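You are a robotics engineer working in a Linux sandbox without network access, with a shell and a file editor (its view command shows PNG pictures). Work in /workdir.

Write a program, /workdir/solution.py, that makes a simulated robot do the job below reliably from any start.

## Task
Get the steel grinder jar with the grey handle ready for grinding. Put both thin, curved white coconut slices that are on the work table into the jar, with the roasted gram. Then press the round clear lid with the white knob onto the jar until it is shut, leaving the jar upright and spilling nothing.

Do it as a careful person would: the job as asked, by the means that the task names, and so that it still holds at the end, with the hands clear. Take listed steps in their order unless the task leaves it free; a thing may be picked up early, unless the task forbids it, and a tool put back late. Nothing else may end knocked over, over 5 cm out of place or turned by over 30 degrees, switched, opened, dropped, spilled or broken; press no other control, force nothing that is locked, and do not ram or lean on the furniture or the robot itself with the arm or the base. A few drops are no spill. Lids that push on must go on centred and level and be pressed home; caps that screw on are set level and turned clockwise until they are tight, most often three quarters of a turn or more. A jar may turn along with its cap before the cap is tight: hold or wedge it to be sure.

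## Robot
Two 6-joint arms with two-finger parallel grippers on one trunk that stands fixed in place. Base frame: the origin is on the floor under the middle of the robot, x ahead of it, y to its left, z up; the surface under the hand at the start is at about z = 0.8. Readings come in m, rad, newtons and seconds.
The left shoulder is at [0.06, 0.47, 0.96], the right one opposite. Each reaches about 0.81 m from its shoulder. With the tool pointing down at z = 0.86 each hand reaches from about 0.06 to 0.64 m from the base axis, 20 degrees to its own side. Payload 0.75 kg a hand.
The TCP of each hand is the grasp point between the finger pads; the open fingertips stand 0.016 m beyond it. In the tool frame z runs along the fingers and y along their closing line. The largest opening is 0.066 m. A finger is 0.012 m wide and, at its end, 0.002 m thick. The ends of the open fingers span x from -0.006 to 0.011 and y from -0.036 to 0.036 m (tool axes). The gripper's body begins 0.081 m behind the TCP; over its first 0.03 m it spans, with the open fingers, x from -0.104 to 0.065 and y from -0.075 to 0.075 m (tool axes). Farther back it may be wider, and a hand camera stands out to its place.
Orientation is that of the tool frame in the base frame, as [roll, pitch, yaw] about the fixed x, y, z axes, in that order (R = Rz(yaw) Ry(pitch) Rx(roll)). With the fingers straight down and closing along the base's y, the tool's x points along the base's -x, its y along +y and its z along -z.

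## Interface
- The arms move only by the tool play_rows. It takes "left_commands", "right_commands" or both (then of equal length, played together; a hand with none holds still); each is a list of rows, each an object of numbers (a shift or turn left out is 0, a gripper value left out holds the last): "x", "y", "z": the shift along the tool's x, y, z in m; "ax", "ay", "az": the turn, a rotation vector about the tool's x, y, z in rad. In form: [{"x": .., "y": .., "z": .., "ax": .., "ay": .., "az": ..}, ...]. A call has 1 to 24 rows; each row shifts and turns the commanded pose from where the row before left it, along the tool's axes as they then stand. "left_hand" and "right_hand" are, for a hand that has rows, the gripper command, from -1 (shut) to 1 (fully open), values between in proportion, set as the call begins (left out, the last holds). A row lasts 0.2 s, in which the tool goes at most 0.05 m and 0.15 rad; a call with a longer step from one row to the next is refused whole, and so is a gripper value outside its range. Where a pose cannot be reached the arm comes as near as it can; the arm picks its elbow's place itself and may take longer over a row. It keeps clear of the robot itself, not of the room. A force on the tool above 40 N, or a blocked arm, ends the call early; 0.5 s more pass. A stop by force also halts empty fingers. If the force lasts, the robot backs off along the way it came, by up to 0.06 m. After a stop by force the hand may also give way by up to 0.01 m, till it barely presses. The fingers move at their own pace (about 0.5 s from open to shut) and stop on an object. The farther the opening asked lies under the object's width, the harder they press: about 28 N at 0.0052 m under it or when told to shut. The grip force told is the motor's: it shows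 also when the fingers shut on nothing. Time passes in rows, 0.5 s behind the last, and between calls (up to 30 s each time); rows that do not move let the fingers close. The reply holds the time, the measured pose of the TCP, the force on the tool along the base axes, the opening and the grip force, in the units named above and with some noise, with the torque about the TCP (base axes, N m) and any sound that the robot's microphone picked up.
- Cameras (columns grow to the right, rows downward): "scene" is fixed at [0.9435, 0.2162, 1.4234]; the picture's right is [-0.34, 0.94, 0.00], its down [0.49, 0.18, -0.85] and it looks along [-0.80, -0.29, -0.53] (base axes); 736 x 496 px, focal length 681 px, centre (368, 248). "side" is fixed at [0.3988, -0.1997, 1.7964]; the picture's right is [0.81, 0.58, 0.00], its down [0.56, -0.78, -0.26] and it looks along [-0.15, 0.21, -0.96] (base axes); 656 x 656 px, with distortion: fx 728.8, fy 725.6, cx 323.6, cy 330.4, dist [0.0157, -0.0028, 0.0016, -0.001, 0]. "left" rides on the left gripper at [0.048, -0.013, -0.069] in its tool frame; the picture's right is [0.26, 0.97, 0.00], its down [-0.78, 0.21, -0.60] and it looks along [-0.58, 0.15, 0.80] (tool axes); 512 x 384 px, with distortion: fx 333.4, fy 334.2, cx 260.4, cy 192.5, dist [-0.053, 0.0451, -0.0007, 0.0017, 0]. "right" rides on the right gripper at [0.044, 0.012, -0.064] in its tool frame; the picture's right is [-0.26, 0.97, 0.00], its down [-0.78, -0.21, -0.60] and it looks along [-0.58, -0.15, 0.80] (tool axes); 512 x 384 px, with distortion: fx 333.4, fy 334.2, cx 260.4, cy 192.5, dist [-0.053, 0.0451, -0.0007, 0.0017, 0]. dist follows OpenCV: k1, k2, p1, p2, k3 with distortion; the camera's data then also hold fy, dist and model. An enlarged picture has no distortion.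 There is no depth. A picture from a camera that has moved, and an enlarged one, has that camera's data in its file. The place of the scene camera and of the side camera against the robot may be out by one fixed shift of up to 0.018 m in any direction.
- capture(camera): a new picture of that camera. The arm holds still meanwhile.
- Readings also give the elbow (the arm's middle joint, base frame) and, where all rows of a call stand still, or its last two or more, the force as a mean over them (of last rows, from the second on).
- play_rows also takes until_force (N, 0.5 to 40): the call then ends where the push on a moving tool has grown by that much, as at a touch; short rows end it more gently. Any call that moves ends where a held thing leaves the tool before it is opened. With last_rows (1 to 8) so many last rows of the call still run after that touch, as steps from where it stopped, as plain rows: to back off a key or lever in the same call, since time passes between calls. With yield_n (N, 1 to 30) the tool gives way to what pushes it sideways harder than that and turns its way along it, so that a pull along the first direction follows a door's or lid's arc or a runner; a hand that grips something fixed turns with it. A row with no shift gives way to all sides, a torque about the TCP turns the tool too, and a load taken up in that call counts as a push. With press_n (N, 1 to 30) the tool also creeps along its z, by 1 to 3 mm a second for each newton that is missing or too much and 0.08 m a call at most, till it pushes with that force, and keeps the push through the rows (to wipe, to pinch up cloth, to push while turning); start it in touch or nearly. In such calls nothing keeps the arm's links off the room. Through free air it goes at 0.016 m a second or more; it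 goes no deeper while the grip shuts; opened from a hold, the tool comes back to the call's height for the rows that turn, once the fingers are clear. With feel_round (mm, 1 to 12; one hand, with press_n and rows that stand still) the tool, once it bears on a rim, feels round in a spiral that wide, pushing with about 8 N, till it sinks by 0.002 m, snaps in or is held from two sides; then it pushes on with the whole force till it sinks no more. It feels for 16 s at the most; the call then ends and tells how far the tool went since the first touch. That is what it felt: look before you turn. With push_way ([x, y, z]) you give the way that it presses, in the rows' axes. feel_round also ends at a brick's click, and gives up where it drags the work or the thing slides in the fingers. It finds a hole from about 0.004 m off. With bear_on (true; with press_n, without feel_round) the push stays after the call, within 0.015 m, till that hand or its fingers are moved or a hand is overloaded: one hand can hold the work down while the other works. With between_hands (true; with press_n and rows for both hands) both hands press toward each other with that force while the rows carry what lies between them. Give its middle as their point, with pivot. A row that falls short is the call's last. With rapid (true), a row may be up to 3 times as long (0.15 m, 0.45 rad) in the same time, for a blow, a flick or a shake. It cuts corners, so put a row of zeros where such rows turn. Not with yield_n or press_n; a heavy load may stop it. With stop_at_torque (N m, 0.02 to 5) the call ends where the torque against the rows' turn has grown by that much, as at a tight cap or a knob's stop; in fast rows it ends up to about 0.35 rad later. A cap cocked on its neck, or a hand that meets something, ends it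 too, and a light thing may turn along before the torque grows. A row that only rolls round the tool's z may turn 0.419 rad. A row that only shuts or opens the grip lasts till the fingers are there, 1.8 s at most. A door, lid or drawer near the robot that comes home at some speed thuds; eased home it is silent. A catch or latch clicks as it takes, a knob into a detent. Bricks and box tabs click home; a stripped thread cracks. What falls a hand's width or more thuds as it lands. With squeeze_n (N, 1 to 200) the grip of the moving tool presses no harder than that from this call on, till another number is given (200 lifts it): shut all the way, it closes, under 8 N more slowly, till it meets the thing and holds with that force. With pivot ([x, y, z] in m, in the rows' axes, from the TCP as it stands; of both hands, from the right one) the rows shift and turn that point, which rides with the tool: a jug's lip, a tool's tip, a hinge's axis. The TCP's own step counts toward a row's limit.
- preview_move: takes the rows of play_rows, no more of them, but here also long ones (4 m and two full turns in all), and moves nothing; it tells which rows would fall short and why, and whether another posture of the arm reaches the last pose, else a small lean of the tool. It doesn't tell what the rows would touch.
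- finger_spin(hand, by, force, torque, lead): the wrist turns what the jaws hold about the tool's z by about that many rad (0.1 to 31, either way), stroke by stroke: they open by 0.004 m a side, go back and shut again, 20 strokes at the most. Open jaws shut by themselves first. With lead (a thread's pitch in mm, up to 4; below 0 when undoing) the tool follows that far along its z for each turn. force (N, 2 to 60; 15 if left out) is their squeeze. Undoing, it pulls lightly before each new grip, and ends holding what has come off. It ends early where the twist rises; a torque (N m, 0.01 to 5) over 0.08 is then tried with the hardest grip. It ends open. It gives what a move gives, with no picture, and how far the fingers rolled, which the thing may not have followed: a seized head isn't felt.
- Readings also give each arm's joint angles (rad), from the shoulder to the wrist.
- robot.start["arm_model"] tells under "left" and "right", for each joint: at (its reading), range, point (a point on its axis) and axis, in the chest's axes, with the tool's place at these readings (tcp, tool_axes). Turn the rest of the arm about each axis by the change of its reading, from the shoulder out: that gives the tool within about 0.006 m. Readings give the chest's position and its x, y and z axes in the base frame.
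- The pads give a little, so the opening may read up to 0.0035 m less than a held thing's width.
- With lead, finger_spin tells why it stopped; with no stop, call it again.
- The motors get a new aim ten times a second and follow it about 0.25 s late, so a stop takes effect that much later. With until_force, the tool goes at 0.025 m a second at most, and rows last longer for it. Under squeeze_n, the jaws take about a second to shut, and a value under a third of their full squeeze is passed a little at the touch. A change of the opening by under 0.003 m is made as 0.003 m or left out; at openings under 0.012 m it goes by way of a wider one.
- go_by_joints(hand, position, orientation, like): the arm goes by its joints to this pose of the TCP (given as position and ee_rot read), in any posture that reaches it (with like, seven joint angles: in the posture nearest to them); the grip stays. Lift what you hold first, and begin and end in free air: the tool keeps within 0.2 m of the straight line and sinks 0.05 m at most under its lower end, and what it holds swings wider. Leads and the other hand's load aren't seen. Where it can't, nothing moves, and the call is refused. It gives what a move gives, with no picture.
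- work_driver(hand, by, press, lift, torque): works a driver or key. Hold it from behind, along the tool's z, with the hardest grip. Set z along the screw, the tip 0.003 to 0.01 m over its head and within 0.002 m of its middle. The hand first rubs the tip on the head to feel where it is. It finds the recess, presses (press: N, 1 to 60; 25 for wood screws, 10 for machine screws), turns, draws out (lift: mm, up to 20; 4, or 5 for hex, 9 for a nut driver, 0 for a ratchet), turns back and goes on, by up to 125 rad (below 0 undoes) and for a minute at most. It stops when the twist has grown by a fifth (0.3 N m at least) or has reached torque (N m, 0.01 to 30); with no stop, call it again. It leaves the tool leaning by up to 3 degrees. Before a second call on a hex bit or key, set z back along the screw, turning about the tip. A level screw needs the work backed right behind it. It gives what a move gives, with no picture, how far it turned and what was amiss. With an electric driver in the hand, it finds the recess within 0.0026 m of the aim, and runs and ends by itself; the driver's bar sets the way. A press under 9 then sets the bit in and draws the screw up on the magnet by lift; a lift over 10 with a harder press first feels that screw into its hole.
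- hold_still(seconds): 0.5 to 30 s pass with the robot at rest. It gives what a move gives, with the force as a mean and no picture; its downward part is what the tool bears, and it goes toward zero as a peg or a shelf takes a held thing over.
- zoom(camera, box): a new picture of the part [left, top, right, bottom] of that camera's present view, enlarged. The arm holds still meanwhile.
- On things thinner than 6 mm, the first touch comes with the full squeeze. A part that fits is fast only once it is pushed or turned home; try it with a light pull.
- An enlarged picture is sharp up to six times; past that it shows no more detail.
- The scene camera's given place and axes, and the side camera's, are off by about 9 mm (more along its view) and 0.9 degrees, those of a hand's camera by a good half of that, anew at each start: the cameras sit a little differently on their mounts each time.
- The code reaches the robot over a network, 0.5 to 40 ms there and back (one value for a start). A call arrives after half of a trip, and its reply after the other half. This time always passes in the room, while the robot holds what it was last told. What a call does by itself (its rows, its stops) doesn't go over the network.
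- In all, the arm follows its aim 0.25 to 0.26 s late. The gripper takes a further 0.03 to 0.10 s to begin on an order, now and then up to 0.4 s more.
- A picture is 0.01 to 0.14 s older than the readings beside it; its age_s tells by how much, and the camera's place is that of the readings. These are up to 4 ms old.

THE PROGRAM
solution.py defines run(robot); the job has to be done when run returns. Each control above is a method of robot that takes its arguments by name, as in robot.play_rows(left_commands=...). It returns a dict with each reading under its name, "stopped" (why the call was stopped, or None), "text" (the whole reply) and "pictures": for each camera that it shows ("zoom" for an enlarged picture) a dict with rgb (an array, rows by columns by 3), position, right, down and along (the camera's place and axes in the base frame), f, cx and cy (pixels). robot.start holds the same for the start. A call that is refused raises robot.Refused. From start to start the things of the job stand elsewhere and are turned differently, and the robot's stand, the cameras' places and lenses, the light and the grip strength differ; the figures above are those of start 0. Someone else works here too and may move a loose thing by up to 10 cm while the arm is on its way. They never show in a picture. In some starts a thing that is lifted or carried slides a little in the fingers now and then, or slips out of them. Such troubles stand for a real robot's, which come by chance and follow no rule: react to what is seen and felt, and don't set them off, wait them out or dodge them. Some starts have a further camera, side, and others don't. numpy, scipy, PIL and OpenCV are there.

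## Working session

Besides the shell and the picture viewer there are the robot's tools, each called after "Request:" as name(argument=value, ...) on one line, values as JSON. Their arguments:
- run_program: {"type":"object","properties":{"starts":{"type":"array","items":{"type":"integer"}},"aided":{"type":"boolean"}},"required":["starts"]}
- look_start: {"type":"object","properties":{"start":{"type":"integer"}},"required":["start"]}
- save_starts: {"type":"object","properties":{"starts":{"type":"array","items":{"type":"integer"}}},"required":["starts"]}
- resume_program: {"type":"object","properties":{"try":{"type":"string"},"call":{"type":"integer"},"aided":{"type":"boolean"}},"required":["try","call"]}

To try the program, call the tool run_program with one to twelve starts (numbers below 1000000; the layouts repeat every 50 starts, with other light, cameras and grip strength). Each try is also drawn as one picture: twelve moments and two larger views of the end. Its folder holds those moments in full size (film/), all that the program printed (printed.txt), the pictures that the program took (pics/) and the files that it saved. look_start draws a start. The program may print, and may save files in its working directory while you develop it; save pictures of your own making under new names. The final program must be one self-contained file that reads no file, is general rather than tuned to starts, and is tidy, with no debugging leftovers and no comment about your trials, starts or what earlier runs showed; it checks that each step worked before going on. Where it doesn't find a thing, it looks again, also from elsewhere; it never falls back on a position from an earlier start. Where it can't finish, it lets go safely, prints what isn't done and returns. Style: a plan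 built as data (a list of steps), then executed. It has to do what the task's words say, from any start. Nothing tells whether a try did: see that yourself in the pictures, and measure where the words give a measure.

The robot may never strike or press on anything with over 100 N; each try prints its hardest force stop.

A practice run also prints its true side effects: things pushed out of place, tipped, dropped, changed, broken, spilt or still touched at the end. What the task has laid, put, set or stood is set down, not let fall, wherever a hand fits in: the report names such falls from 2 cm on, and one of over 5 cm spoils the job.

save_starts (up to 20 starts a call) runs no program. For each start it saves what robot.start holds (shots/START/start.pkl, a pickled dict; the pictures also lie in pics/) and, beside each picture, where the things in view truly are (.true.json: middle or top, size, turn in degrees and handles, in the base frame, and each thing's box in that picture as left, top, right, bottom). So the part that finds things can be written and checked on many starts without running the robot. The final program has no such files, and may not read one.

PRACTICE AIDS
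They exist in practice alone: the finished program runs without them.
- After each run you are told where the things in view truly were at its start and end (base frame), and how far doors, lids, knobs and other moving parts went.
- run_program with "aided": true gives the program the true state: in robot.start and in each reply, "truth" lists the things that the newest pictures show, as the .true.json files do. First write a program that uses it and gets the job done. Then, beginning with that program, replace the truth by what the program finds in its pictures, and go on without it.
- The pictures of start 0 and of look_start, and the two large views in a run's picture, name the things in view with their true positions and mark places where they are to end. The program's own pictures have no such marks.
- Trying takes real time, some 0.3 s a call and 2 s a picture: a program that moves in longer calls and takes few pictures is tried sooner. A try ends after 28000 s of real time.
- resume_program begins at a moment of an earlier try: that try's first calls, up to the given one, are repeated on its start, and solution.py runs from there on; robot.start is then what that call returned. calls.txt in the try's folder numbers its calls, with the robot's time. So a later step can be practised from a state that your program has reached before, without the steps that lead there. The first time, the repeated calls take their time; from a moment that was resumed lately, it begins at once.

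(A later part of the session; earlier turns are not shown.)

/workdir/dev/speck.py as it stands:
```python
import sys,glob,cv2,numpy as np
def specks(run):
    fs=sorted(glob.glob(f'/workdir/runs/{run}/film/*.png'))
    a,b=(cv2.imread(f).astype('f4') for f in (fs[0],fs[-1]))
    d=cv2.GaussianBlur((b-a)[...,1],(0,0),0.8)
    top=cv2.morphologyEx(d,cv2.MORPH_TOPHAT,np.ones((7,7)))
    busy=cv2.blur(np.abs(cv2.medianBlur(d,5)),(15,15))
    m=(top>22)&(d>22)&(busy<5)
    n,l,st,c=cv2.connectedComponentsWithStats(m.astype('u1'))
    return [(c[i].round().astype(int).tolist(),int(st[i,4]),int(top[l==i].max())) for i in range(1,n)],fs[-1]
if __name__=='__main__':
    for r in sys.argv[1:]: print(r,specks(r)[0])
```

```bash
cd /workdir; ls; ls dev dev/src; wc -l dev/src/*; cat dev/build.sh; cat dev/dbg.py; cat dev/sm.sh
```

```text
dev
pics
runs
shots
solution.py
start0
dev:
a.png
b.png
ba.py
ba_004_start0.pkl
ba_004_start4.pkl
base.py
build.sh
dbg.py
dbg_v4.py
e11.py
e12.py
e13.py
e14.py
e15.py
e16.py
e17.py
e18.py
e19.py
e2.py
e20.py
e21.py
e22.py
e3.py
e4.py
e5.py
e6.py
e7.py
e8.py
e9.py
fitm.py
kin.py
lg.sh
lids.py
lost.py
m_scene0.png
m_scene1.png
m_side.png
mkpale.py
mont.py
off.py
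off2.py
pales.pkl
r15.py
r17.py
r22.py
sm.sh
speck.py
src
src_v1
src_v2
src_v3
src_v4
src_v5
sub.py
surv.py
survey_part.py
sv.py
tdet.py
vl.py

dev/src:
1_head.py
2_view.py
3_arm.py
4_calib.py
5_detect.py
6_plan.py
7_job.py
  115 dev/src/1_head.py
   79 dev/src/2_view.py
  245 dev/src/3_arm.py
  157 dev/src/4_calib.py
  293 dev/src/5_detect.py
  179 dev/src/6_plan.py
  534 dev/src/7_job.py
 1602 total
#!/bin/bash
# no arg: final; "dbg": with logging wrapper; further args: more files appended
cd /workdir; cat dev/src/*.py > solution.py; for f in "$@"; do cat dev/$f.py >> solution.py; done; python3 -c "import ast;ast.parse(open('solution.py').read())"


# ==== dev wrapper
import pickle, time
np.set_printoptions(linewidth=200, suppress=True, precision=4)
_LOG=open('log.txt','w'); _V=[]; _ST={'truth':None,'last':{},'t':0}
def _log(*a): print('%6.1f #%d'%(_ST['t'],_ST.get('n',0)),*a,file=_LOG,flush=True)
def _mm(x): return (np.asarray(x)*1e3).round(1)
def _wrap(cls,name,post):
    f=getattr(cls,name) if cls else globals()[name]
    def g(*a,**k):
        t=time.process_time()
        try: r=f(*a,**k)
        except Trouble as e: _log('!!',name,e); raise
        post(r,time.process_time()-t,*a,**k); return r
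    if cls: setattr(cls,name,g)
    else: globals()[name]=g
def _truth(rep):
    for t in rep.get('truth') or []:
        if t['name'] in('coconut slice','jar spindle','grinder jar lid'):
            k=t['name']+str(t.get('size',[0])[0] if t['name']=='coconut slice' else ''); c=np.array(t['centre']); o=_ST['last'].get(k)
            if o is None or np.abs(o[0]-c).max()>0.0009 or o[1]!=t.get('tilt'):
                _ST['last'][k]=(c,t.get('tilt')); _log('      truth',k,c,t.get('tilt'),t.get('yaw'))
def _note(r,dt,arm,rep):
    _ST['t']=rep['t']; ex=[l for l in rep['text'].split('\n') if not l.startswith(('left','right','chest','t:','stops so far','stopped'))]
    _log('    ',arm.name[0],_mm(arm.pose[:3,3]),'F',arm.force,'w',arm.opening,'g',rep[arm.name+'_finger_force'],rep.get('stopped') or '',ex or ''); _truth(rep)
_wrap(Arm,'note',_note)
def _look(v,dt,job,arm,points=None):
    v.truth=dict(_ST['last']); _V.append(v); _log('look',len(_V)-1,arm.name,'' if points is None else 'zoom %.1f'%(v.lens[0,0]/333),'touch',_mm(gap(arm.modelled(arm.joints,arm.errors),arm.pose)))
_wrap(Job,'look',_look)

_wrap(Job,'calibrate',lambda r,dt,job:(_V.extend(r),_log('calib %.1fs'%dt,'edge',_mm(job.table.near_edge))))
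_wrap(Job,'survey',lambda r,dt,job:_log('survey %.1fs'%dt,'jar',_mm(job.jar[:2,3]),round(np.degrees(np.arctan2(job.jar[1,0],job.jar[0,0]))),'lid',_mm(job.lid[:3,3]),[(_mm(a.middle[:2]).tolist(),_mm([a.radius,a.length,a.width]).tolist(),round(a.merit,2)) for a in job.slices]))
_wrap(Job,'choose_pick',lambda r,dt,job,*a:_log('pick none') if r[0] is None else _log('pick %.1fs'%dt,'open',r[1].opening,r[0].name,_mm(r[1].pose[:3,3]),'pitch',round(np.degrees(r[1].pitch)),'roll',round(np.degrees(r[1].pose[2,1])),'twist %.1f cost %.1f'%(r[0].twist(r[1].pose),r[1].cost)))
_wrap(Job,'bring_lid',lambda r,dt,job,arm,*a:_log('bring %.1fs'%dt,r))
_wrap(Job,'carry',lambda r,dt,job,arm,p:_log('carried',_mm(place(p,FINGERTIP)-job.jar[:3,3]),'pitch',round(-np.degrees(np.arcsin(p[2,0]))),'roll',round(np.degrees(p[2,1])),'twist %.1f'%arm.twist(p)))
_wrap(Job,'lay_slice',lambda r,dt,job,arm,d:_log('laid',_mm(d.pose[:3,3]-job.jar[:3,3]),'cost %.1f'%d.cost))
_wrap(Job,'lift',lambda r,dt,job,arm,*a:_log('lifted',arm.opening))
_wrap(Job,'check_jar',lambda r,dt,job,*a:_log('jar',r,_mm(job.jar[:2,3])))
_wrap(Job,'count_slices',lambda r,dt,job:_log('count',r))
_wrap(Job,'held_lid',lambda r,dt,job,arm:_log('held lid',_mm(r[:3,3]-job.jar[:3,3]),np.degrees(r[:2,2]).round(2),'in hand',_mm(job.lid_in_hand[:3,3]),np.degrees(job.lid_in_hand[:2,2]).round(2)))
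_wrap(Job,'press',lambda r,dt,job,arm:_log('pressed',job.snapped,arm.force))
_wrap(Job,'seat_lid',lambda r,dt,job,arm:_log('seated',r))
_wrap(Job,'push_slice',lambda r,dt,job,arc:_log('pushed'))
_wrap(Job,'pinch',lambda r,dt,job,arm,*a:_log('shut on',arm.opening,arm.squeeze))
_wrap(Arm,'touch_down',lambda r,dt,arm,p:_log('touched',_mm(gap(p,arm.pose)[:3]),arm.force[2]))
_wrap(Job,'set_down',lambda r,dt,job,arm:_log('set down'))
_wrap(Arm,'lower',lambda r,dt,arm,p,*a:_log('lowered',_mm(gap(p,arm.pose))))
_wrap(None,'shows_slice',lambda r,dt,*a:_log('shows',r))
_wrap(None,'fit_band',lambda r,dt,v,b,p,free=2,*a:_log('  fit',len(v),'jar' if b is JAR_RIM else 'lid',free,None if r is None else (_mm(r[:3,3]),np.degrees(r[:2,2]).round(2))))
_sij=slices_in_jar
def slices_in_jar(view,jar):
    n=_sij(view,jar); view.jar=jar
    t=sum(1 for k,(c,_) in _ST['last'].items() if k.startswith('coconut') and apart(c,jar[:3,3])<0.055 and 0.85<c[2]<0.9)
    view.count=t if _ST['last'] else None
    _log('in jar: seen',n,'true',view.count,'WRONG' if _ST['last'] and n!=t else '')
    return t if _ST['last'] and _TRUE_COUNT else n
PLAN=[replace(s,act=getattr(Job,s.act.__name__ if s.act.__name__!='g' else 'survey')) for s in PLAN]
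_TRUE_COUNT=False; _KEEP=True
_run=run
_REPLAY=None   # (run, call)
class _Proxy:
    def __init__(self,robot):
        self._r=robot; self.Refused=robot.Refused; self.start=robot.start; self.queue=[]
        if _REPLAY:
            D=pickle.load(open(f'/workdir/runs/{_REPLAY[0]}/replies.pkl','rb')); self.start=D[0]; self.queue=D[1:_REPLAY[1]+1]
        self.rec=[self.start]
    def __getattr__(self,name):
        def call(**k):
            r=self.queue.pop(0) if self.queue else getattr(self._r,name)(**k)
            self.rec.append(r); _ST['n']=len(self.rec)-1
            if name in('capture','zoom'): _truth(r)
            return r
        return call
def run(robot):
    robot=_Proxy(robot); t0=time.time()
    try: _run(robot)
    finally:
        _log('real time',time.time()-t0,time.strftime('%H:%M:%S'))
        if _KEEP: pickle.dump(robot.rec,open('replies.pkl','wb'))
        pickle.dump(dict(survey=[],extra=[dict(v.__dict__,rgb=v.rgb.astype('u1')) for v in _V],truth=robot.start.get('truth')),open('views.pkl','wb'))
#!/bin/bash
for r in "$@"; do echo "== $r $(python3 /workdir/dev/speck.py $r | cut -d' ' -f2- | sed 's/(\[[^]]*\], [0-9]*, [2-7][0-9]),\? \?//g')"; grep "shut on\|!!\|pick\|pushed\|set down\|seated\|pressed\|WRONG\|survey\|bring\|jar False\|touched\|carried\|laid" /workdir/runs/$r/log.txt | python3 -c "
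import sys,re
out=[]
for l in sys.stdin:
    p=l.split(); n=p[1]; k=p[2]; r=' '.join(p[3:])
    if k=='survey': out.append('S%d'%r.count('(['))
    elif k=='pick': out.append('| pick '+('none' if r=='none' else p[6][0]+re.search(r'pitch (\S+)',r).group(1)+' c'+p[-1]))
    elif k=='touched': out.append('fz'+p[-1])
    elif k=='shut': out.append('w%.1f g%s'%(float(p[4])*1e3,p[5]))
    elif k=='carried': out.append('carried p%s r%s'%re.search(r'pitch (\S+) roll (\S+)',r).groups())
    elif k=='laid': out.append('laid z'+re.search(r'(\S+) ?\]',r).group(1))
    elif k=='pressed': out.append('pressed '+p[3]+' '+p[-1])
    elif k=='!!': out.append(n+' !!'+r[:70])
    else: out.append(k+' '+r[:30])
print(' '.join(out))"; done
```

```bash
cd /workdir; cat dev/src/1* dev/src/2*
```

```text
"""Puts two coconut slices into a grinder jar and presses the jar's lid shut.

The arms' readings are some millimetres and degrees off, so the program first calibrates both
arms against the grain of the table, as their hand cameras see it. Everything after that is
measured and planned in the table's frame. Poses are 4 x 4 matrices; units are m, rad and N.
"""
from dataclasses import dataclass, replace
from functools import lru_cache
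from itertools import product

import cv2
import numpy as np
from scipy import ndimage
from scipy.optimize import least_squares
from scipy.spatial import cKDTree
from scipy.spatial.transform import Rotation

TABLE = 0.8
WORK_AREA = (0.14, -0.48, 0.68, 0.48)       # least x, least y, greatest x, greatest y
UP = np.array([0.0, 0.0, 1.0])

# The hand, in its tool frame.
OPEN = 0.066
FINGERTIP = np.array([0.003, 0.0, 0.016])
FINGER_SECTIONS = (         # z, least x, greatest x, thickness
    (0.016, -0.002, 0.008, 0.002),
    (-0.015, -0.014, 0.013, 0.014),
    (-0.045, -0.026, 0.018, 0.032),
    (-0.065, -0.027, 0.020, 0.034))
HAND_PARTS = (              # least x, greatest x, greatest y, the z at which the part begins
    (-0.024, 0.024, 0.077, -0.076),
    (-0.033, 0.033, 0.077, -0.092),
    (0.020, 0.068, 0.032, -0.060),
    (-0.113, -0.030, 0.034, -0.092))
CAMERA = np.array([0.046, 0.0, -0.067])
WRIST = np.array([0.0, 0.0, -0.2])
WRIST_REACH = 0.585
FULL_SQUEEZE = 200
LIGHT_PUSH = 5.0        # keeps the fingertips on the table and still lets them slide
CRUISE = 1.19           # the wrist's height at which the hand passes over everything
OVER_THE_JAR = 0.95     # the height at which a load does
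DEAD_BAND = np.array([0.003, 0.032, 0.008, 0.003, 0.009, 0.003])    # of each joint's friction


class Trouble(Exception):
    """A step did not work; the text says why."""


# ---------------------------------------------------------------------------------- geometry

def frame(rotation=np.eye(3), position=(0.0, 0.0, 0.0)):
    pose = np.eye(4)
    pose[:3, :3], pose[:3, 3] = rotation, position
    return pose


def turn(vector):
    return cv2.Rodrigues(np.array(vector, float))[0]


def turn_of(rotation):
    return Rotation.from_matrix(rotation).as_rotvec()


def place(pose, points):
    return np.asarray(points) @ pose[:3, :3].T + pose[:3, 3]


def nudge(change, about):
    """The motion that turns by change[3:] about a point and shifts by change[:3]."""
    rotation = turn(change[3:])
    return frame(rotation, about - rotation @ about + change[:3])


def gap(pose, other):
    """The shift and the turn that lead from one pose to another."""
    return np.r_[other[:3, 3] - pose[:3, 3], turn_of(other[:3, :3] @ pose[:3, :3].T)]


def shifted(pose, shift):
    return frame(position=shift) @ pose


def direction(angle):
    return np.stack([np.cos(angle), np.sin(angle), np.zeros_like(angle)], -1)


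def tilt_of(pose):
    return float(np.arccos(min(pose[2, 2], 1.0)))


def apart(point, other):
    """The distance between two points as seen from above."""
    return float(np.hypot(point[0] - other[0], point[1] - other[1]))


def hand_pose(position, heading, pitch=0.0, roll=0.0, point=(0.0, 0.0, 0.0)):
    """The tool pose with its `point` at `position`, the fingers down and the camera facing `heading`.

    A positive pitch swings the fingers toward the heading, about their closing line; a roll
    swings them sideways.
    """
    rotation = turn(UP * heading) @ turn([roll, 0.0, 0.0]) @ turn([0.0, np.pi - pitch, 0.0])
    return frame(rotation, np.asarray(position) - rotation @ point)


def heading_of(pose):
    return np.arctan2(-pose[0, 1], pose[1, 1])


def finger_corners(side, opening):
    return np.array([(x, side * (opening / 2 + y), z) for z, back, front, thickness in FINGER_SECTIONS
                     for x in (back, front) for y in (0.0, thickness)])


# ---------------------------------------------------------------------------------- pictures

@dataclass
class Grid:
    """A level raster over the table; its columns run along x and its rows along y."""
    box: tuple
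    step: float

    @classmethod
    def around(cls, centre, half, step):
        return cls((centre[0] - half, centre[1] - half, centre[0] + half, centre[1] + half), step)

    @property
    def size(self):
        return tuple(round((self.box[i + 2] - self.box[i]) / self.step) + 1 for i in (0, 1))

    def xy(self, cells):
        return np.asarray(cells, float) * self.step + self.box[:2]

    def points(self):
        return self.xy(np.stack(np.meshgrid(*map(np.arange, self.size)), -1))


class View:
    """A hand camera's picture without distortion, and the camera's pose."""

    def __init__(self, picture, opening):
        self.lens = np.array([[picture["f"], 0, picture["cx"]],
                              [0, picture.get("fy", picture["f"]), picture["cy"]], [0, 0, 1.0]])
        height, width = picture["rgb"].shape[:2]
        bend = np.array(picture.get("dist", np.zeros(5)), float)
        maps = cv2.initUndistortRectifyMap(self.lens, bend, None, self.lens, (width, height), cv2.CV_32F)
        self.rgb = cv2.remap(picture["rgb"], *maps, cv2.INTER_CUBIC, borderMode=cv2.BORDER_REPLICATE)
        self.rgb = self.rgb.astype(np.float32)
        self.clear = np.zeros((height, width), np.uint8)
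        self.clear[2:-2, 2:-2] = 1
        axes = np.array([picture["right"], picture["down"], picture["along"]]).T
        self.pose = frame(turn(turn_of(axes)), picture["position"])
        self.opening = opening
        self.joints = None
        self.hand = None

    def pixels(self, points):
        local = (np.asarray(points) - self.pose[:3, 3]) @ self.pose[:3, :3]
        return local[..., :2] / np.maximum(local[..., 2:], 0.005) * self.lens.diagonal()[:2] + self.lens[:2, 2]

    def rays(self, pixels):
        """The rays through these pixels, in the camera's axes."""
        return np.c_[(pixels - self.lens[:2, 2]) / self.lens.diagonal()[:2], np.ones(len(pixels))]

    def without(self, points, margin=0.012):
        """The mask of clear pixels, less the outline of a convex body and a margin (rad) round it."""
        hull = cv2.convexHull(self.pixels(points).round().astype(np.int32))
        mask = cv2.fillConvexPoly(self.clear.copy(), hull, 0)
        return cv2.polylines(mask, [hull], True, 0, 2 * round(margin * self.lens[0, 0]) + 1)

    def mask_fingers(self):
        for side in (-1, 1):
            self.clear = self.without(place(self.hand, finger_corners(side, self.opening)))

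    def from_above(self, grid, height, clear=None, slant=1.1):
        """The picture as it falls on a level plane, and where that is seen at under `slant` from above."""
        corner = np.r_[grid.box[:2], height] - self.pose[:3, 3]
        warp = self.lens @ self.pose[:3, :3].T @ np.c_[np.eye(3)[:, :2] * grid.step, corner]
        blur = 0.4 * grid.step * self.lens[0, 0] / (self.pose[2, 3] - height)
        rgb = cv2.GaussianBlur(self.rgb, (0, 0), blur) if blur > 0.6 else self.rgb
        rgb = cv2.warpPerspective(rgb, warp, grid.size, flags=cv2.INTER_LINEAR | cv2.WARP_INVERSE_MAP)
        seen = cv2.warpPerspective(self.clear if clear is None else clear, warp, grid.size,
                                   flags=cv2.INTER_NEAREST | cv2.WARP_INVERSE_MAP)
        offset = np.linalg.norm(grid.points() - self.pose[:2, 3], axis=-1)
        return rgb, (seen > 0) & (offset < np.tan(slant) * (self.pose[2, 3] - height))


def masked_blur(image, seen, sigma):
    weight = seen.astype(np.float32)
    return (cv2.GaussianBlur(image * weight, (0, 0), sigma)
            / np.maximum(cv2.GaussianBlur(weight, (0, 0), sigma), 1e-3))
```

```bash
cd /workdir; cat dev/src/3* dev/src/4*
```

```text
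# -------------------------------------------------------------------------------------- arms

class Arm:
    """One arm: its model, the errors of its readings, and its moves in the table's frame."""

    # How far each error may be off: joint zeros, joint sag, the arm's foot, the camera's mount.
    ERROR_SPREAD = np.repeat([0.04, 0.03, 0.006, 0.008, 0.0005, 0.01], [6, 6, 3, 3, 3, 3])
    MOVING = [0, 1, 3, 4, 5, 6]

    def __init__(self, robot, name):
        self.robot, self.name = robot, name
        model = robot.start["arm_model"][name]
        chest = frame(np.array(robot.start["chest axes"]).T, robot.start["chest position"])
        self.rest, self.limits, points, axes = (np.array(model[key])[self.MOVING]
                                                for key in ("at", "range", "point", "axis"))
        self.points, self.axes = place(chest, points), axes @ chest[:3, :3].T
        self.axes /= np.linalg.norm(self.axes, axis=1, keepdims=True)
        self.tool = chest @ frame(turn(turn_of(np.array(model["tool_axes"]).T)), model["tcp"])
        self.shoulder = self.points[1]
        self.side = np.sign(self.shoulder[1])
        self.errors = np.zeros(len(self.ERROR_SPREAD))
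        self.touch_up = np.eye(4)       # what the newest picture adds to the model
        self.slack = np.zeros(6)        # where each joint stands in its dead band, from -1 to 1
        self.lead = np.zeros(6)         # of the command over the joints, when the hand was last free
        self.joints = self.rest
        self.load = None                # the thing in the fingers
        self.snapped = False            # whether a snap was heard since this was last cleared
        self.note(robot.start)
        self.command = self.read_pose
        self.finder = View(robot.start["pictures"][name], OPEN)     # serves to aim enlarged pictures
        self.told_mount = self.mount = np.linalg.inv(self.read_pose) @ self.finder.pose

    def chain(self, joints):
        """The tool's pose as it would be read at these joint angles, and its Jacobian."""
        moved, axes, points = np.eye(4), [], []
        for axis, point, angle in zip(self.axes, self.points, joints - self.rest):
            axes.append(moved[:3, :3] @ axis)
            points.append(place(moved, point))
            moved = moved @ nudge(np.r_[0.0, 0.0, 0.0, axis * angle], point)
        pose = moved @ self.tool
        return pose, np.c_[np.cross(axes, pose[:3, 3] - points), axes].T

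    def modelled(self, joints, errors):
        """Where the tool truly is at these joint readings, given the arm's errors."""
        load = -self.chain(joints)[1][2]
        bent = self.chain(joints + errors[:6] + errors[6:12] * load)[0]
        return nudge(errors[12:18], self.shoulder) @ bent

    def camera_mount(self, errors):
        return nudge(errors[18:], FINGERTIP) @ self.mount

    def true_pose(self, joints):
        return self.touch_up @ self.modelled(joints, self.errors)

    def solve(self, pose, pose_at, joints):
        """The joint angles near `joints` at which pose_at gives this pose."""
        for _ in range(40):
            miss = gap(pose_at(joints), pose)
            if np.abs(miss).max() < 1e-5:
                break
            step = np.linalg.lstsq(self.chain(joints)[1], miss, rcond=1e-3)[0]
            joints = joints + step * min(1.0, 0.5 / np.abs(step[:5]).max())
        return joints

    def read_joints(self, pose, near):
        return self.solve(pose, lambda joints: self.chain(joints)[0], near)

    def wrist(self, pose):
        """The wrist's place at this tool pose, from the shoulder."""
        return place(pose, WRIST) - self.shoulder

    def twist(self, pose):
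        """Roughly the last joint's angle at this pose."""
        return np.angle((pose[1, 1] - 1j * pose[0, 1]) / (self.wrist(pose)[:2] @ [1, 1j]))

    def raised(self, pose, height):
        """The pose so much higher, and drawn toward the shoulder if it would be out of reach."""
        wrist = self.wrist(pose) + UP * height
        share = np.sqrt(max((WRIST_REACH - 0.002) ** 2 - wrist[2] ** 2, 0.0)) / np.linalg.norm(wrist[:2])
        return shifted(pose, np.r_[wrist[:2] * min(share - 1, 0.0), height])

    def way_up(self, pose):
        """Poses that lead from this one up to cruising height."""
        climb = max(self.cruise - place(pose, WRIST)[2], 0)
        return [self.raised(pose, height) for height in np.linspace(0, climb, 7)]

    def joints_for(self, pose):
        """The joint readings that put the tool truly at this pose, or None if it is out of reach."""
        wrist = self.wrist(pose)
        if np.linalg.norm(wrist) > WRIST_REACH + 0.005 or np.linalg.norm(wrist[:2]) < 0.15:
            return None
        seed = np.array([np.arctan2(wrist[1], wrist[0]) * self.axes[0, 2], 0.2, 1.3, 0.0, 1.5, 0.0])
        joints = self.solve(pose, self.true_pose, seed)
        joints[5] = (joints[5] + np.pi) % (2 * np.pi) - np.pi
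        within = (joints > self.limits[:, 0] + 0.1).all() and (joints < self.limits[:, 1] - 0.1).all()
        exact = np.abs(gap(self.true_pose(joints), pose)).max() < 1e-3
        return joints if within and exact and joints[4] > 0.3 else None

    @property
    def pose(self):
        return self.true_pose(self.joints)

    @property
    def cruise(self):
        """The wrist's height for going from place to place; a load is carried no higher than it has to be."""
        return CRUISE if self.load is None else min(CRUISE, OVER_THE_JAR + self.load.points[:, 2].max() - WRIST[2])

    @property
    def aim(self):
        """The joint angles that are commanded."""
        return self.read_joints(self.command, self.joints)

    def note(self, reply):
        """Takes over the readings of a reply."""
        self.read_pose = frame(Rotation.from_euler("xyz", reply[self.name + "_ee_rot"]).as_matrix(),
                               reply[self.name + "_position"])
        self.joints = self.read_joints(self.read_pose, np.array(reply[self.name + "_joint angles"])[self.MOVING])
        self.opening = reply[self.name + "_gripper_width"]
        self.squeeze = reply[self.name + "_finger_force"]
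        self.force = np.array(reply.get(self.name + "_mean force", reply[self.name + "_wrist_force"]))
        self.listen(reply)

    def listen(self, reply):
        self.snapped |= any("heard" in line and "snap" in line for line in reply["text"].splitlines())

    def play(self, poses, **options):
        """Leads the commanded pose through these poses, a row for each."""
        for first in range(0, len(poses), 24):
            way = [self.command] + poses[first:first + 24]
            steps = [gap(np.eye(4), np.linalg.inv(start) @ end) for start, end in zip(way, way[1:])]
            rows = [dict(zip(("x", "y", "z", "ax", "ay", "az"), step.tolist())) for step in steps]
            reply = self.robot.play_rows(**{self.name + "_commands": rows}, **options)
            self.command = way[-1]
            self.note(reply)
            if reply["stopped"]:
                self.command, self.slack = self.read_pose, np.zeros(6)
                raise Trouble(f"the {self.name} arm was {reply['stopped']}")

    def drive(self, joints, pace):
        """Goes toward these joint readings with the wrist on a straight line, `pace` m a row at most.

        A joint that has to turn back is first led through its dead band.
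        """
        before = self.joints
        way = joints - before
        take_up = np.where(np.abs(way) > 0.0008, np.sign(way) - self.slack, 0.0) * DEAD_BAND / 2
        start, end = self.command, self.chain(self.aim + way + take_up)[0]
        roll = (way + take_up)[5] * np.sign(self.axes[5] @ self.tool[:3, 2])
        swing = turn_of(end[:3, :3] @ turn(-UP * roll) @ start[:3, :3].T)
        wrists = place(start, WRIST), place(end, WRIST)
        angle = np.linalg.norm(swing) + abs(roll)
        length = np.linalg.norm(wrists[1] - wrists[0]) + np.linalg.norm(swing) * abs(WRIST[2])
        count = int(1.6 * max(length / pace, angle / min(0.14, 5 * pace))) + 1
        poses = []
        for share in (1 - np.cos(np.pi * np.arange(1, count + 1) / count)) / 2:
            rotation = turn(swing * share) @ start[:3, :3] @ turn(UP * roll * share)
            poses.append(frame(rotation, wrists[0] + share * (wrists[1] - wrists[0]) - rotation @ WRIST))
        self.play(poses + [end])
        moved = self.joints - before
        self.slack = np.where(np.abs(moved) > 0.003, np.sign(moved),
                              np.clip(self.slack + 2 * (way + take_up - moved) / DEAD_BAND, -1, 1))

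    def move(self, pose, pace=0.045, within=None):
        """Goes to a true pose; with `within`, corrects until it is that near."""
        joints = self.joints_for(pose)
        if joints is None:
            raise Trouble(f"the {self.name} arm cannot reach {pose[:3, 3].round(3)}")
        for _ in range(6):
            self.drive(joints, pace)
            miss = gap(self.pose, pose)
            if within is None or max(np.linalg.norm(miss[:3]), 0.1 * np.linalg.norm(miss[3:])) < within:
                break

    def lower(self, pose, step=0.003):
        """Goes straight down toward a pose until it is there or blocked; tells how much is left."""
        stalls, free = 0, True
        while (left := self.pose[2, 3] - pose[2, 3]) > step / 4 and stalls < 3:
            if free:
                self.lead = self.aim - self.joints - self.slack * DEAD_BAND / 3
            way = min(left, max(step, left - 4 * step))
            self.move(shifted(pose, UP * (left - way)), 0.012)
            gone = left - (self.pose[2, 3] - pose[2, 3])
            stalls = stalls + 1 if gone < 0.0004 else 0
            free = free and gone > 0.8 * way
        return left

    def ease(self):
        """Takes off nearly all of the push that has built up in lowering."""
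        start, end = self.aim, self.joints + self.lead
        count = 4 + int(np.abs(end - start).sum() / 0.07)
        self.play([self.chain(joints)[0] for joints in np.linspace(start, end, count)[1:]])
        self.slack = np.zeros(6)

    def touch_down(self, pose):
        """Lowers the hand toward a pose and leaves it resting lightly on what it meets; tells how much is left."""
        left = self.lower(pose)
        self.ease()
        deeper = 0.0
        for _ in range(6):
            self.play([shifted(self.command, -UP * deeper)] * 5)
            if abs(self.force[2] - LIGHT_PUSH) < 2:
                break
            deeper = np.clip((LIGHT_PUSH - self.force[2]) / 1100, -0.003, 0.005)
        return left

    def rise(self):
        """Goes up to cruising height."""
        if place(self.pose, WRIST)[2] < self.cruise - 0.01:
            way = self.way_up(self.pose)
            self.move(way[2], 0.015)
            self.move(way[-1], 0.025)

    def travel(self, pose):
        """Goes at cruising height to the top of the way down to a pose."""
        self.rise()
        self.move(self.way_up(pose)[-1], 0.045 if self.load is None else 0.03)

    def park(self):
        pose = hand_pose([0.26, self.side * 0.5, 1.08], 0.0)
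        if np.abs(gap(self.pose, pose)).max() > 0.05:
            self.travel(pose)

    def grip(self, opening, squeeze=FULL_SQUEEZE):
        self.play([self.command] * 5, squeeze_n=squeeze, **{self.name + "_hand": 2 * opening / OPEN - 1})

    def capture(self, points=None):
        """A picture from the hand's camera, placed by the arm's model; enlarged round `points`, if given."""
        if points is None:
            reply = self.robot.capture(camera=self.name)
        else:
            self.finder.pose = self.pose @ self.camera_mount(self.errors)
            pixels, size = self.finder.pixels(points), np.array(self.finder.clear.shape[::-1])
            corners = np.r_[np.clip(pixels.min(0), 0, size - 80), np.clip(pixels.max(0), 80, size)]
            reply = self.robot.zoom(camera=self.name, box=corners.round().astype(int).tolist())
        self.listen(reply)
        view = View(reply["pictures"][self.name if points is None else "zoom"], self.opening)
        view.joints = self.read_joints(view.pose @ np.linalg.inv(self.told_mount), self.joints)
        self.locate(view)
        return view

    def locate(self, view):
        view.hand = self.modelled(view.joints, self.errors)
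        view.pose = view.hand @ self.camera_mount(self.errors)


# ------------------------------------------------------------------------------- calibration

def find_mount(arm, views):
    """Shifts the camera's mount so that the open fingertips lie where the pictures show them."""
    grey = cv2.resize(np.mean([view.rgb.mean(-1) for view in views], 0), None, fx=4, fy=4)
    dark, light = np.percentile(grey, 10), np.percentile(grey[:len(grey) // 2], 30)
    mask = cv2.morphologyEx((grey < 0.55 * dark + 0.45 * light).astype(np.uint8), cv2.MORPH_OPEN, np.ones((5, 5)))
    labels, count = ndimage.label(mask)
    fingers = np.argsort(np.bincount(labels.ravel())[1:])[-2:] + 1
    if count < 2:
        raise Trouble(f"the {arm.name} camera does not show its fingers")
    blobs = [(np.argwhere(labels == label)[:, ::-1] + 0.5) / 4 - 0.5 for label in fingers]
    blobs.sort(key=lambda blob: blob[:, 0].mean())
    rays, corners = [], []
    for side, blob in zip((-1, 1), blobs):
        tip = blob[np.argmax(blob @ [-side * 0.6, -0.8])]
        ray = arm.mount[:3, :3] @ views[0].rays(tip[None])[0]
        rays.append(np.cross(np.eye(3), ray / np.linalg.norm(ray)))
        corners.append(rays[-1] @ [FINGER_SECTIONS[0][2], side * views[0].opening / 2, FINGERTIP[2]])
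    position = np.linalg.lstsq(np.vstack(rays), np.concatenate(corners), rcond=None)[0]
    if np.linalg.norm(position - arm.told_mount[:3, 3]) > 0.03:
        raise Trouble(f"the {arm.name} camera does not show its fingertips")
    arm.mount = frame(arm.mount[:3, :3], position)


@dataclass
class Grain:
    """The marks in the table's grain that one picture shows."""
    rays: np.ndarray
    looks: np.ndarray

    @classmethod
    def of(cls, view):
        grid = Grid.around(view.pose[:2, 3] + 0.6 * view.pose[:2, 2] * (view.pose[2, 3] - TABLE),
                           min(0.35, 1.3 * (view.pose[2, 3] - TABLE)), 0.001)
        rgb, seen = view.from_above(grid, TABLE)
        grey = rgb.mean(-1)
        level = masked_blur(grey, seen, 10)
        detail = np.clip(128 + 250 * seen * (grey - level) / (level + 10), 0, 255).astype(np.uint8)
        sift = cv2.SIFT_create(2000, contrastThreshold=0.02)
        marks = sift.detect(detail, cv2.erode(seen.astype(np.uint8), np.ones((9, 9))))
        marks = list({mark.pt: mark for mark in marks}.values())
        if not marks:
            return cls(np.zeros((0, 3)), np.zeros((0, 128), np.float32))
        for mark in marks:
            mark.angle = 0.0
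        marks, looks = sift.compute(detail, marks)
        spots = grid.xy([np.array(mark.pt) - 0.25 for mark in marks])
        return cls(view.rays(view.pixels(np.c_[spots, np.full(len(spots), TABLE)])), looks)


def on_table(camera, rays):
    """Where rays meet the table, and how that changes with a shift and a turn of the camera."""
    rays = rays @ camera[:3, :3].T
    reach = rays * ((TABLE - camera[2, 3]) / rays[:, 2:])
    slide = np.eye(3)[:2] - (rays[:, :2] / rays[:, 2:])[:, :, None] * UP
    swing = np.cross(np.eye(3), reach[:, None, :]).transpose(0, 2, 1)
    return camera[:2, 3] + reach[:, :2], np.concatenate([slide, slide @ swing], 2)


def match_grain(spots, looks, other_spots, other_looks, radius):
    """The index pairs of marks that look alike and lie within `radius` of each other."""
    if min(len(spots), len(other_spots)) < 12:
        return np.zeros((2, 0), int)
    near = cKDTree(spots).sparse_distance_matrix(cKDTree(other_spots), radius, output_type="ndarray")
    likeness = np.zeros((len(spots), len(other_spots)), np.float32)
    likeness[near["i"], near["j"]] = (looks @ other_looks.T)[near["i"], near["j"]] / 512 ** 2
    first = np.flatnonzero(likeness.max(1) > 0.85)
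    second = likeness[first].argmax(1)
    if len(first) < 12:
        return np.zeros((2, 0), int)
    agree = cv2.findHomography(spots[first] * 1000, other_spots[second] * 1000, cv2.RANSAC, 1.5)[1].ravel() > 0
    return np.array([first, second])[:, agree & (agree.sum() >= 20)]


class TableMap:
    """The table's grain, by which the arms are calibrated and later pictures are placed."""

    WOBBLE = np.repeat([0.001, 0.0015], 3)      # of a single picture about the arm's model
    NOISE = 0.0006

    def __init__(self, shots):
        """Fits the errors of the arms so that all `shots`, (arm, view) each, agree on the grain."""
        grains = [Grain.of(view) for _, view in shots]
        spots = [on_table(view.pose, grain.rays)[0] for (_, view), grain in zip(shots, grains)]
        links = []
        for i in range(len(shots)):
            for j in range(i):
                pairs = match_grain(spots[i], grains[i].looks, spots[j], grains[j].looks, 0.08)
                pairs = pairs[:, ::pairs.shape[1] // 80 + 1]
                if pairs.size:
                    links.append(((i, grains[i].rays[pairs[0]]), (j, grains[j].rays[pairs[1]])))
        self.adjust(shots, links)
        self.spots = np.vstack([on_table(view.pose, grain.rays)[0] for (_, view), grain in zip(shots, grains)])
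        self.looks = np.vstack([grain.looks for grain in grains])
        shared = np.vstack([on_table(shots[i][1].pose, rays)[0] for (i, rays), _ in links])
        self.near_edge = np.percentile(shared[:, 0], 0.5)

    def adjust(self, shots, links):
        arms = list(dict.fromkeys(arm for arm, _ in shots))
        each = len(Arm.ERROR_SPREAD)
        spread = np.r_[np.tile(Arm.ERROR_SPREAD, len(arms)), np.tile(self.WOBBLE, len(shots))]
        values = np.zeros(len(spread))
        for tolerance in (100, 30, 10, 4, 2, 2, 2, None):
            slopes = []
            for index, (arm, view) in enumerate(shots):
                own = each * arms.index(arm) + np.arange(each)
                wobble = each * len(arms) + 6 * index + np.arange(6)
                arm.errors = values[own]
                arm.locate(view)
                slope = np.zeros((6, len(values)))
                for column, errors in zip(own, arm.errors + 1e-5 * np.eye(each)):
                    camera = arm.modelled(view.joints, errors) @ arm.camera_mount(errors)
                    slope[:, column] = gap(view.pose, camera) / 1e-5
                slope[:, wobble] = np.eye(6)
                slopes.append(slope)
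                self.shift(view, values[wobble])
            if tolerance is None:
                break
            normal, pull = np.diag(spread ** -2), -values / spread ** 2
            for (i, rays), (j, other_rays) in links:
                here, by_here = on_table(shots[i][1].pose, rays)
                there, by_there = on_table(shots[j][1].pose, other_rays)
                miss = (here - there) / self.NOISE
                weight = np.repeat(1 / (1 + (miss ** 2).sum(1) / tolerance ** 2), 2)
                local = np.concatenate([by_here, -by_there], 2).reshape(-1, 12) / self.NOISE
                both = np.vstack([slopes[i], slopes[j]])
                normal += both.T @ (local.T * weight @ local) @ both
                pull -= both.T @ (local.T @ (weight * miss.ravel()))
            values = values + np.linalg.solve(normal, pull)

    @staticmethod
    def shift(view, change):
        motion = nudge(change, view.pose[:3, 3].copy())
        view.pose, view.hand = motion @ view.pose, motion @ view.hand

    def settle(self, view):
        """Moves a new picture the little that makes it fit the grain; tells whether it could."""
        grain = Grain.of(view)
        spots = on_table(view.pose, grain.rays)[0]
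        if len(spots) < 12:
            return False
        near = np.flatnonzero(cKDTree(spots).query(self.spots, distance_upper_bound=0.01)[0] < 0.01)
        first, second = match_grain(spots, grain.looks, self.spots[near], self.looks[near], 0.01)
        if not len(first):
            return False
        noise = self.NOISE * max(1.0, np.sqrt(len(first) / 80))

        def misses(change):
            camera = nudge(change, view.pose[:3, 3]) @ view.pose
            miss = on_table(camera, grain.rays[first])[0] - self.spots[near[second]]
            return np.r_[miss.ravel() / noise, change / (1.5 * self.WOBBLE)]

        self.shift(view, least_squares(misses, np.zeros(6), x_scale=self.WOBBLE).x)
        return True
```

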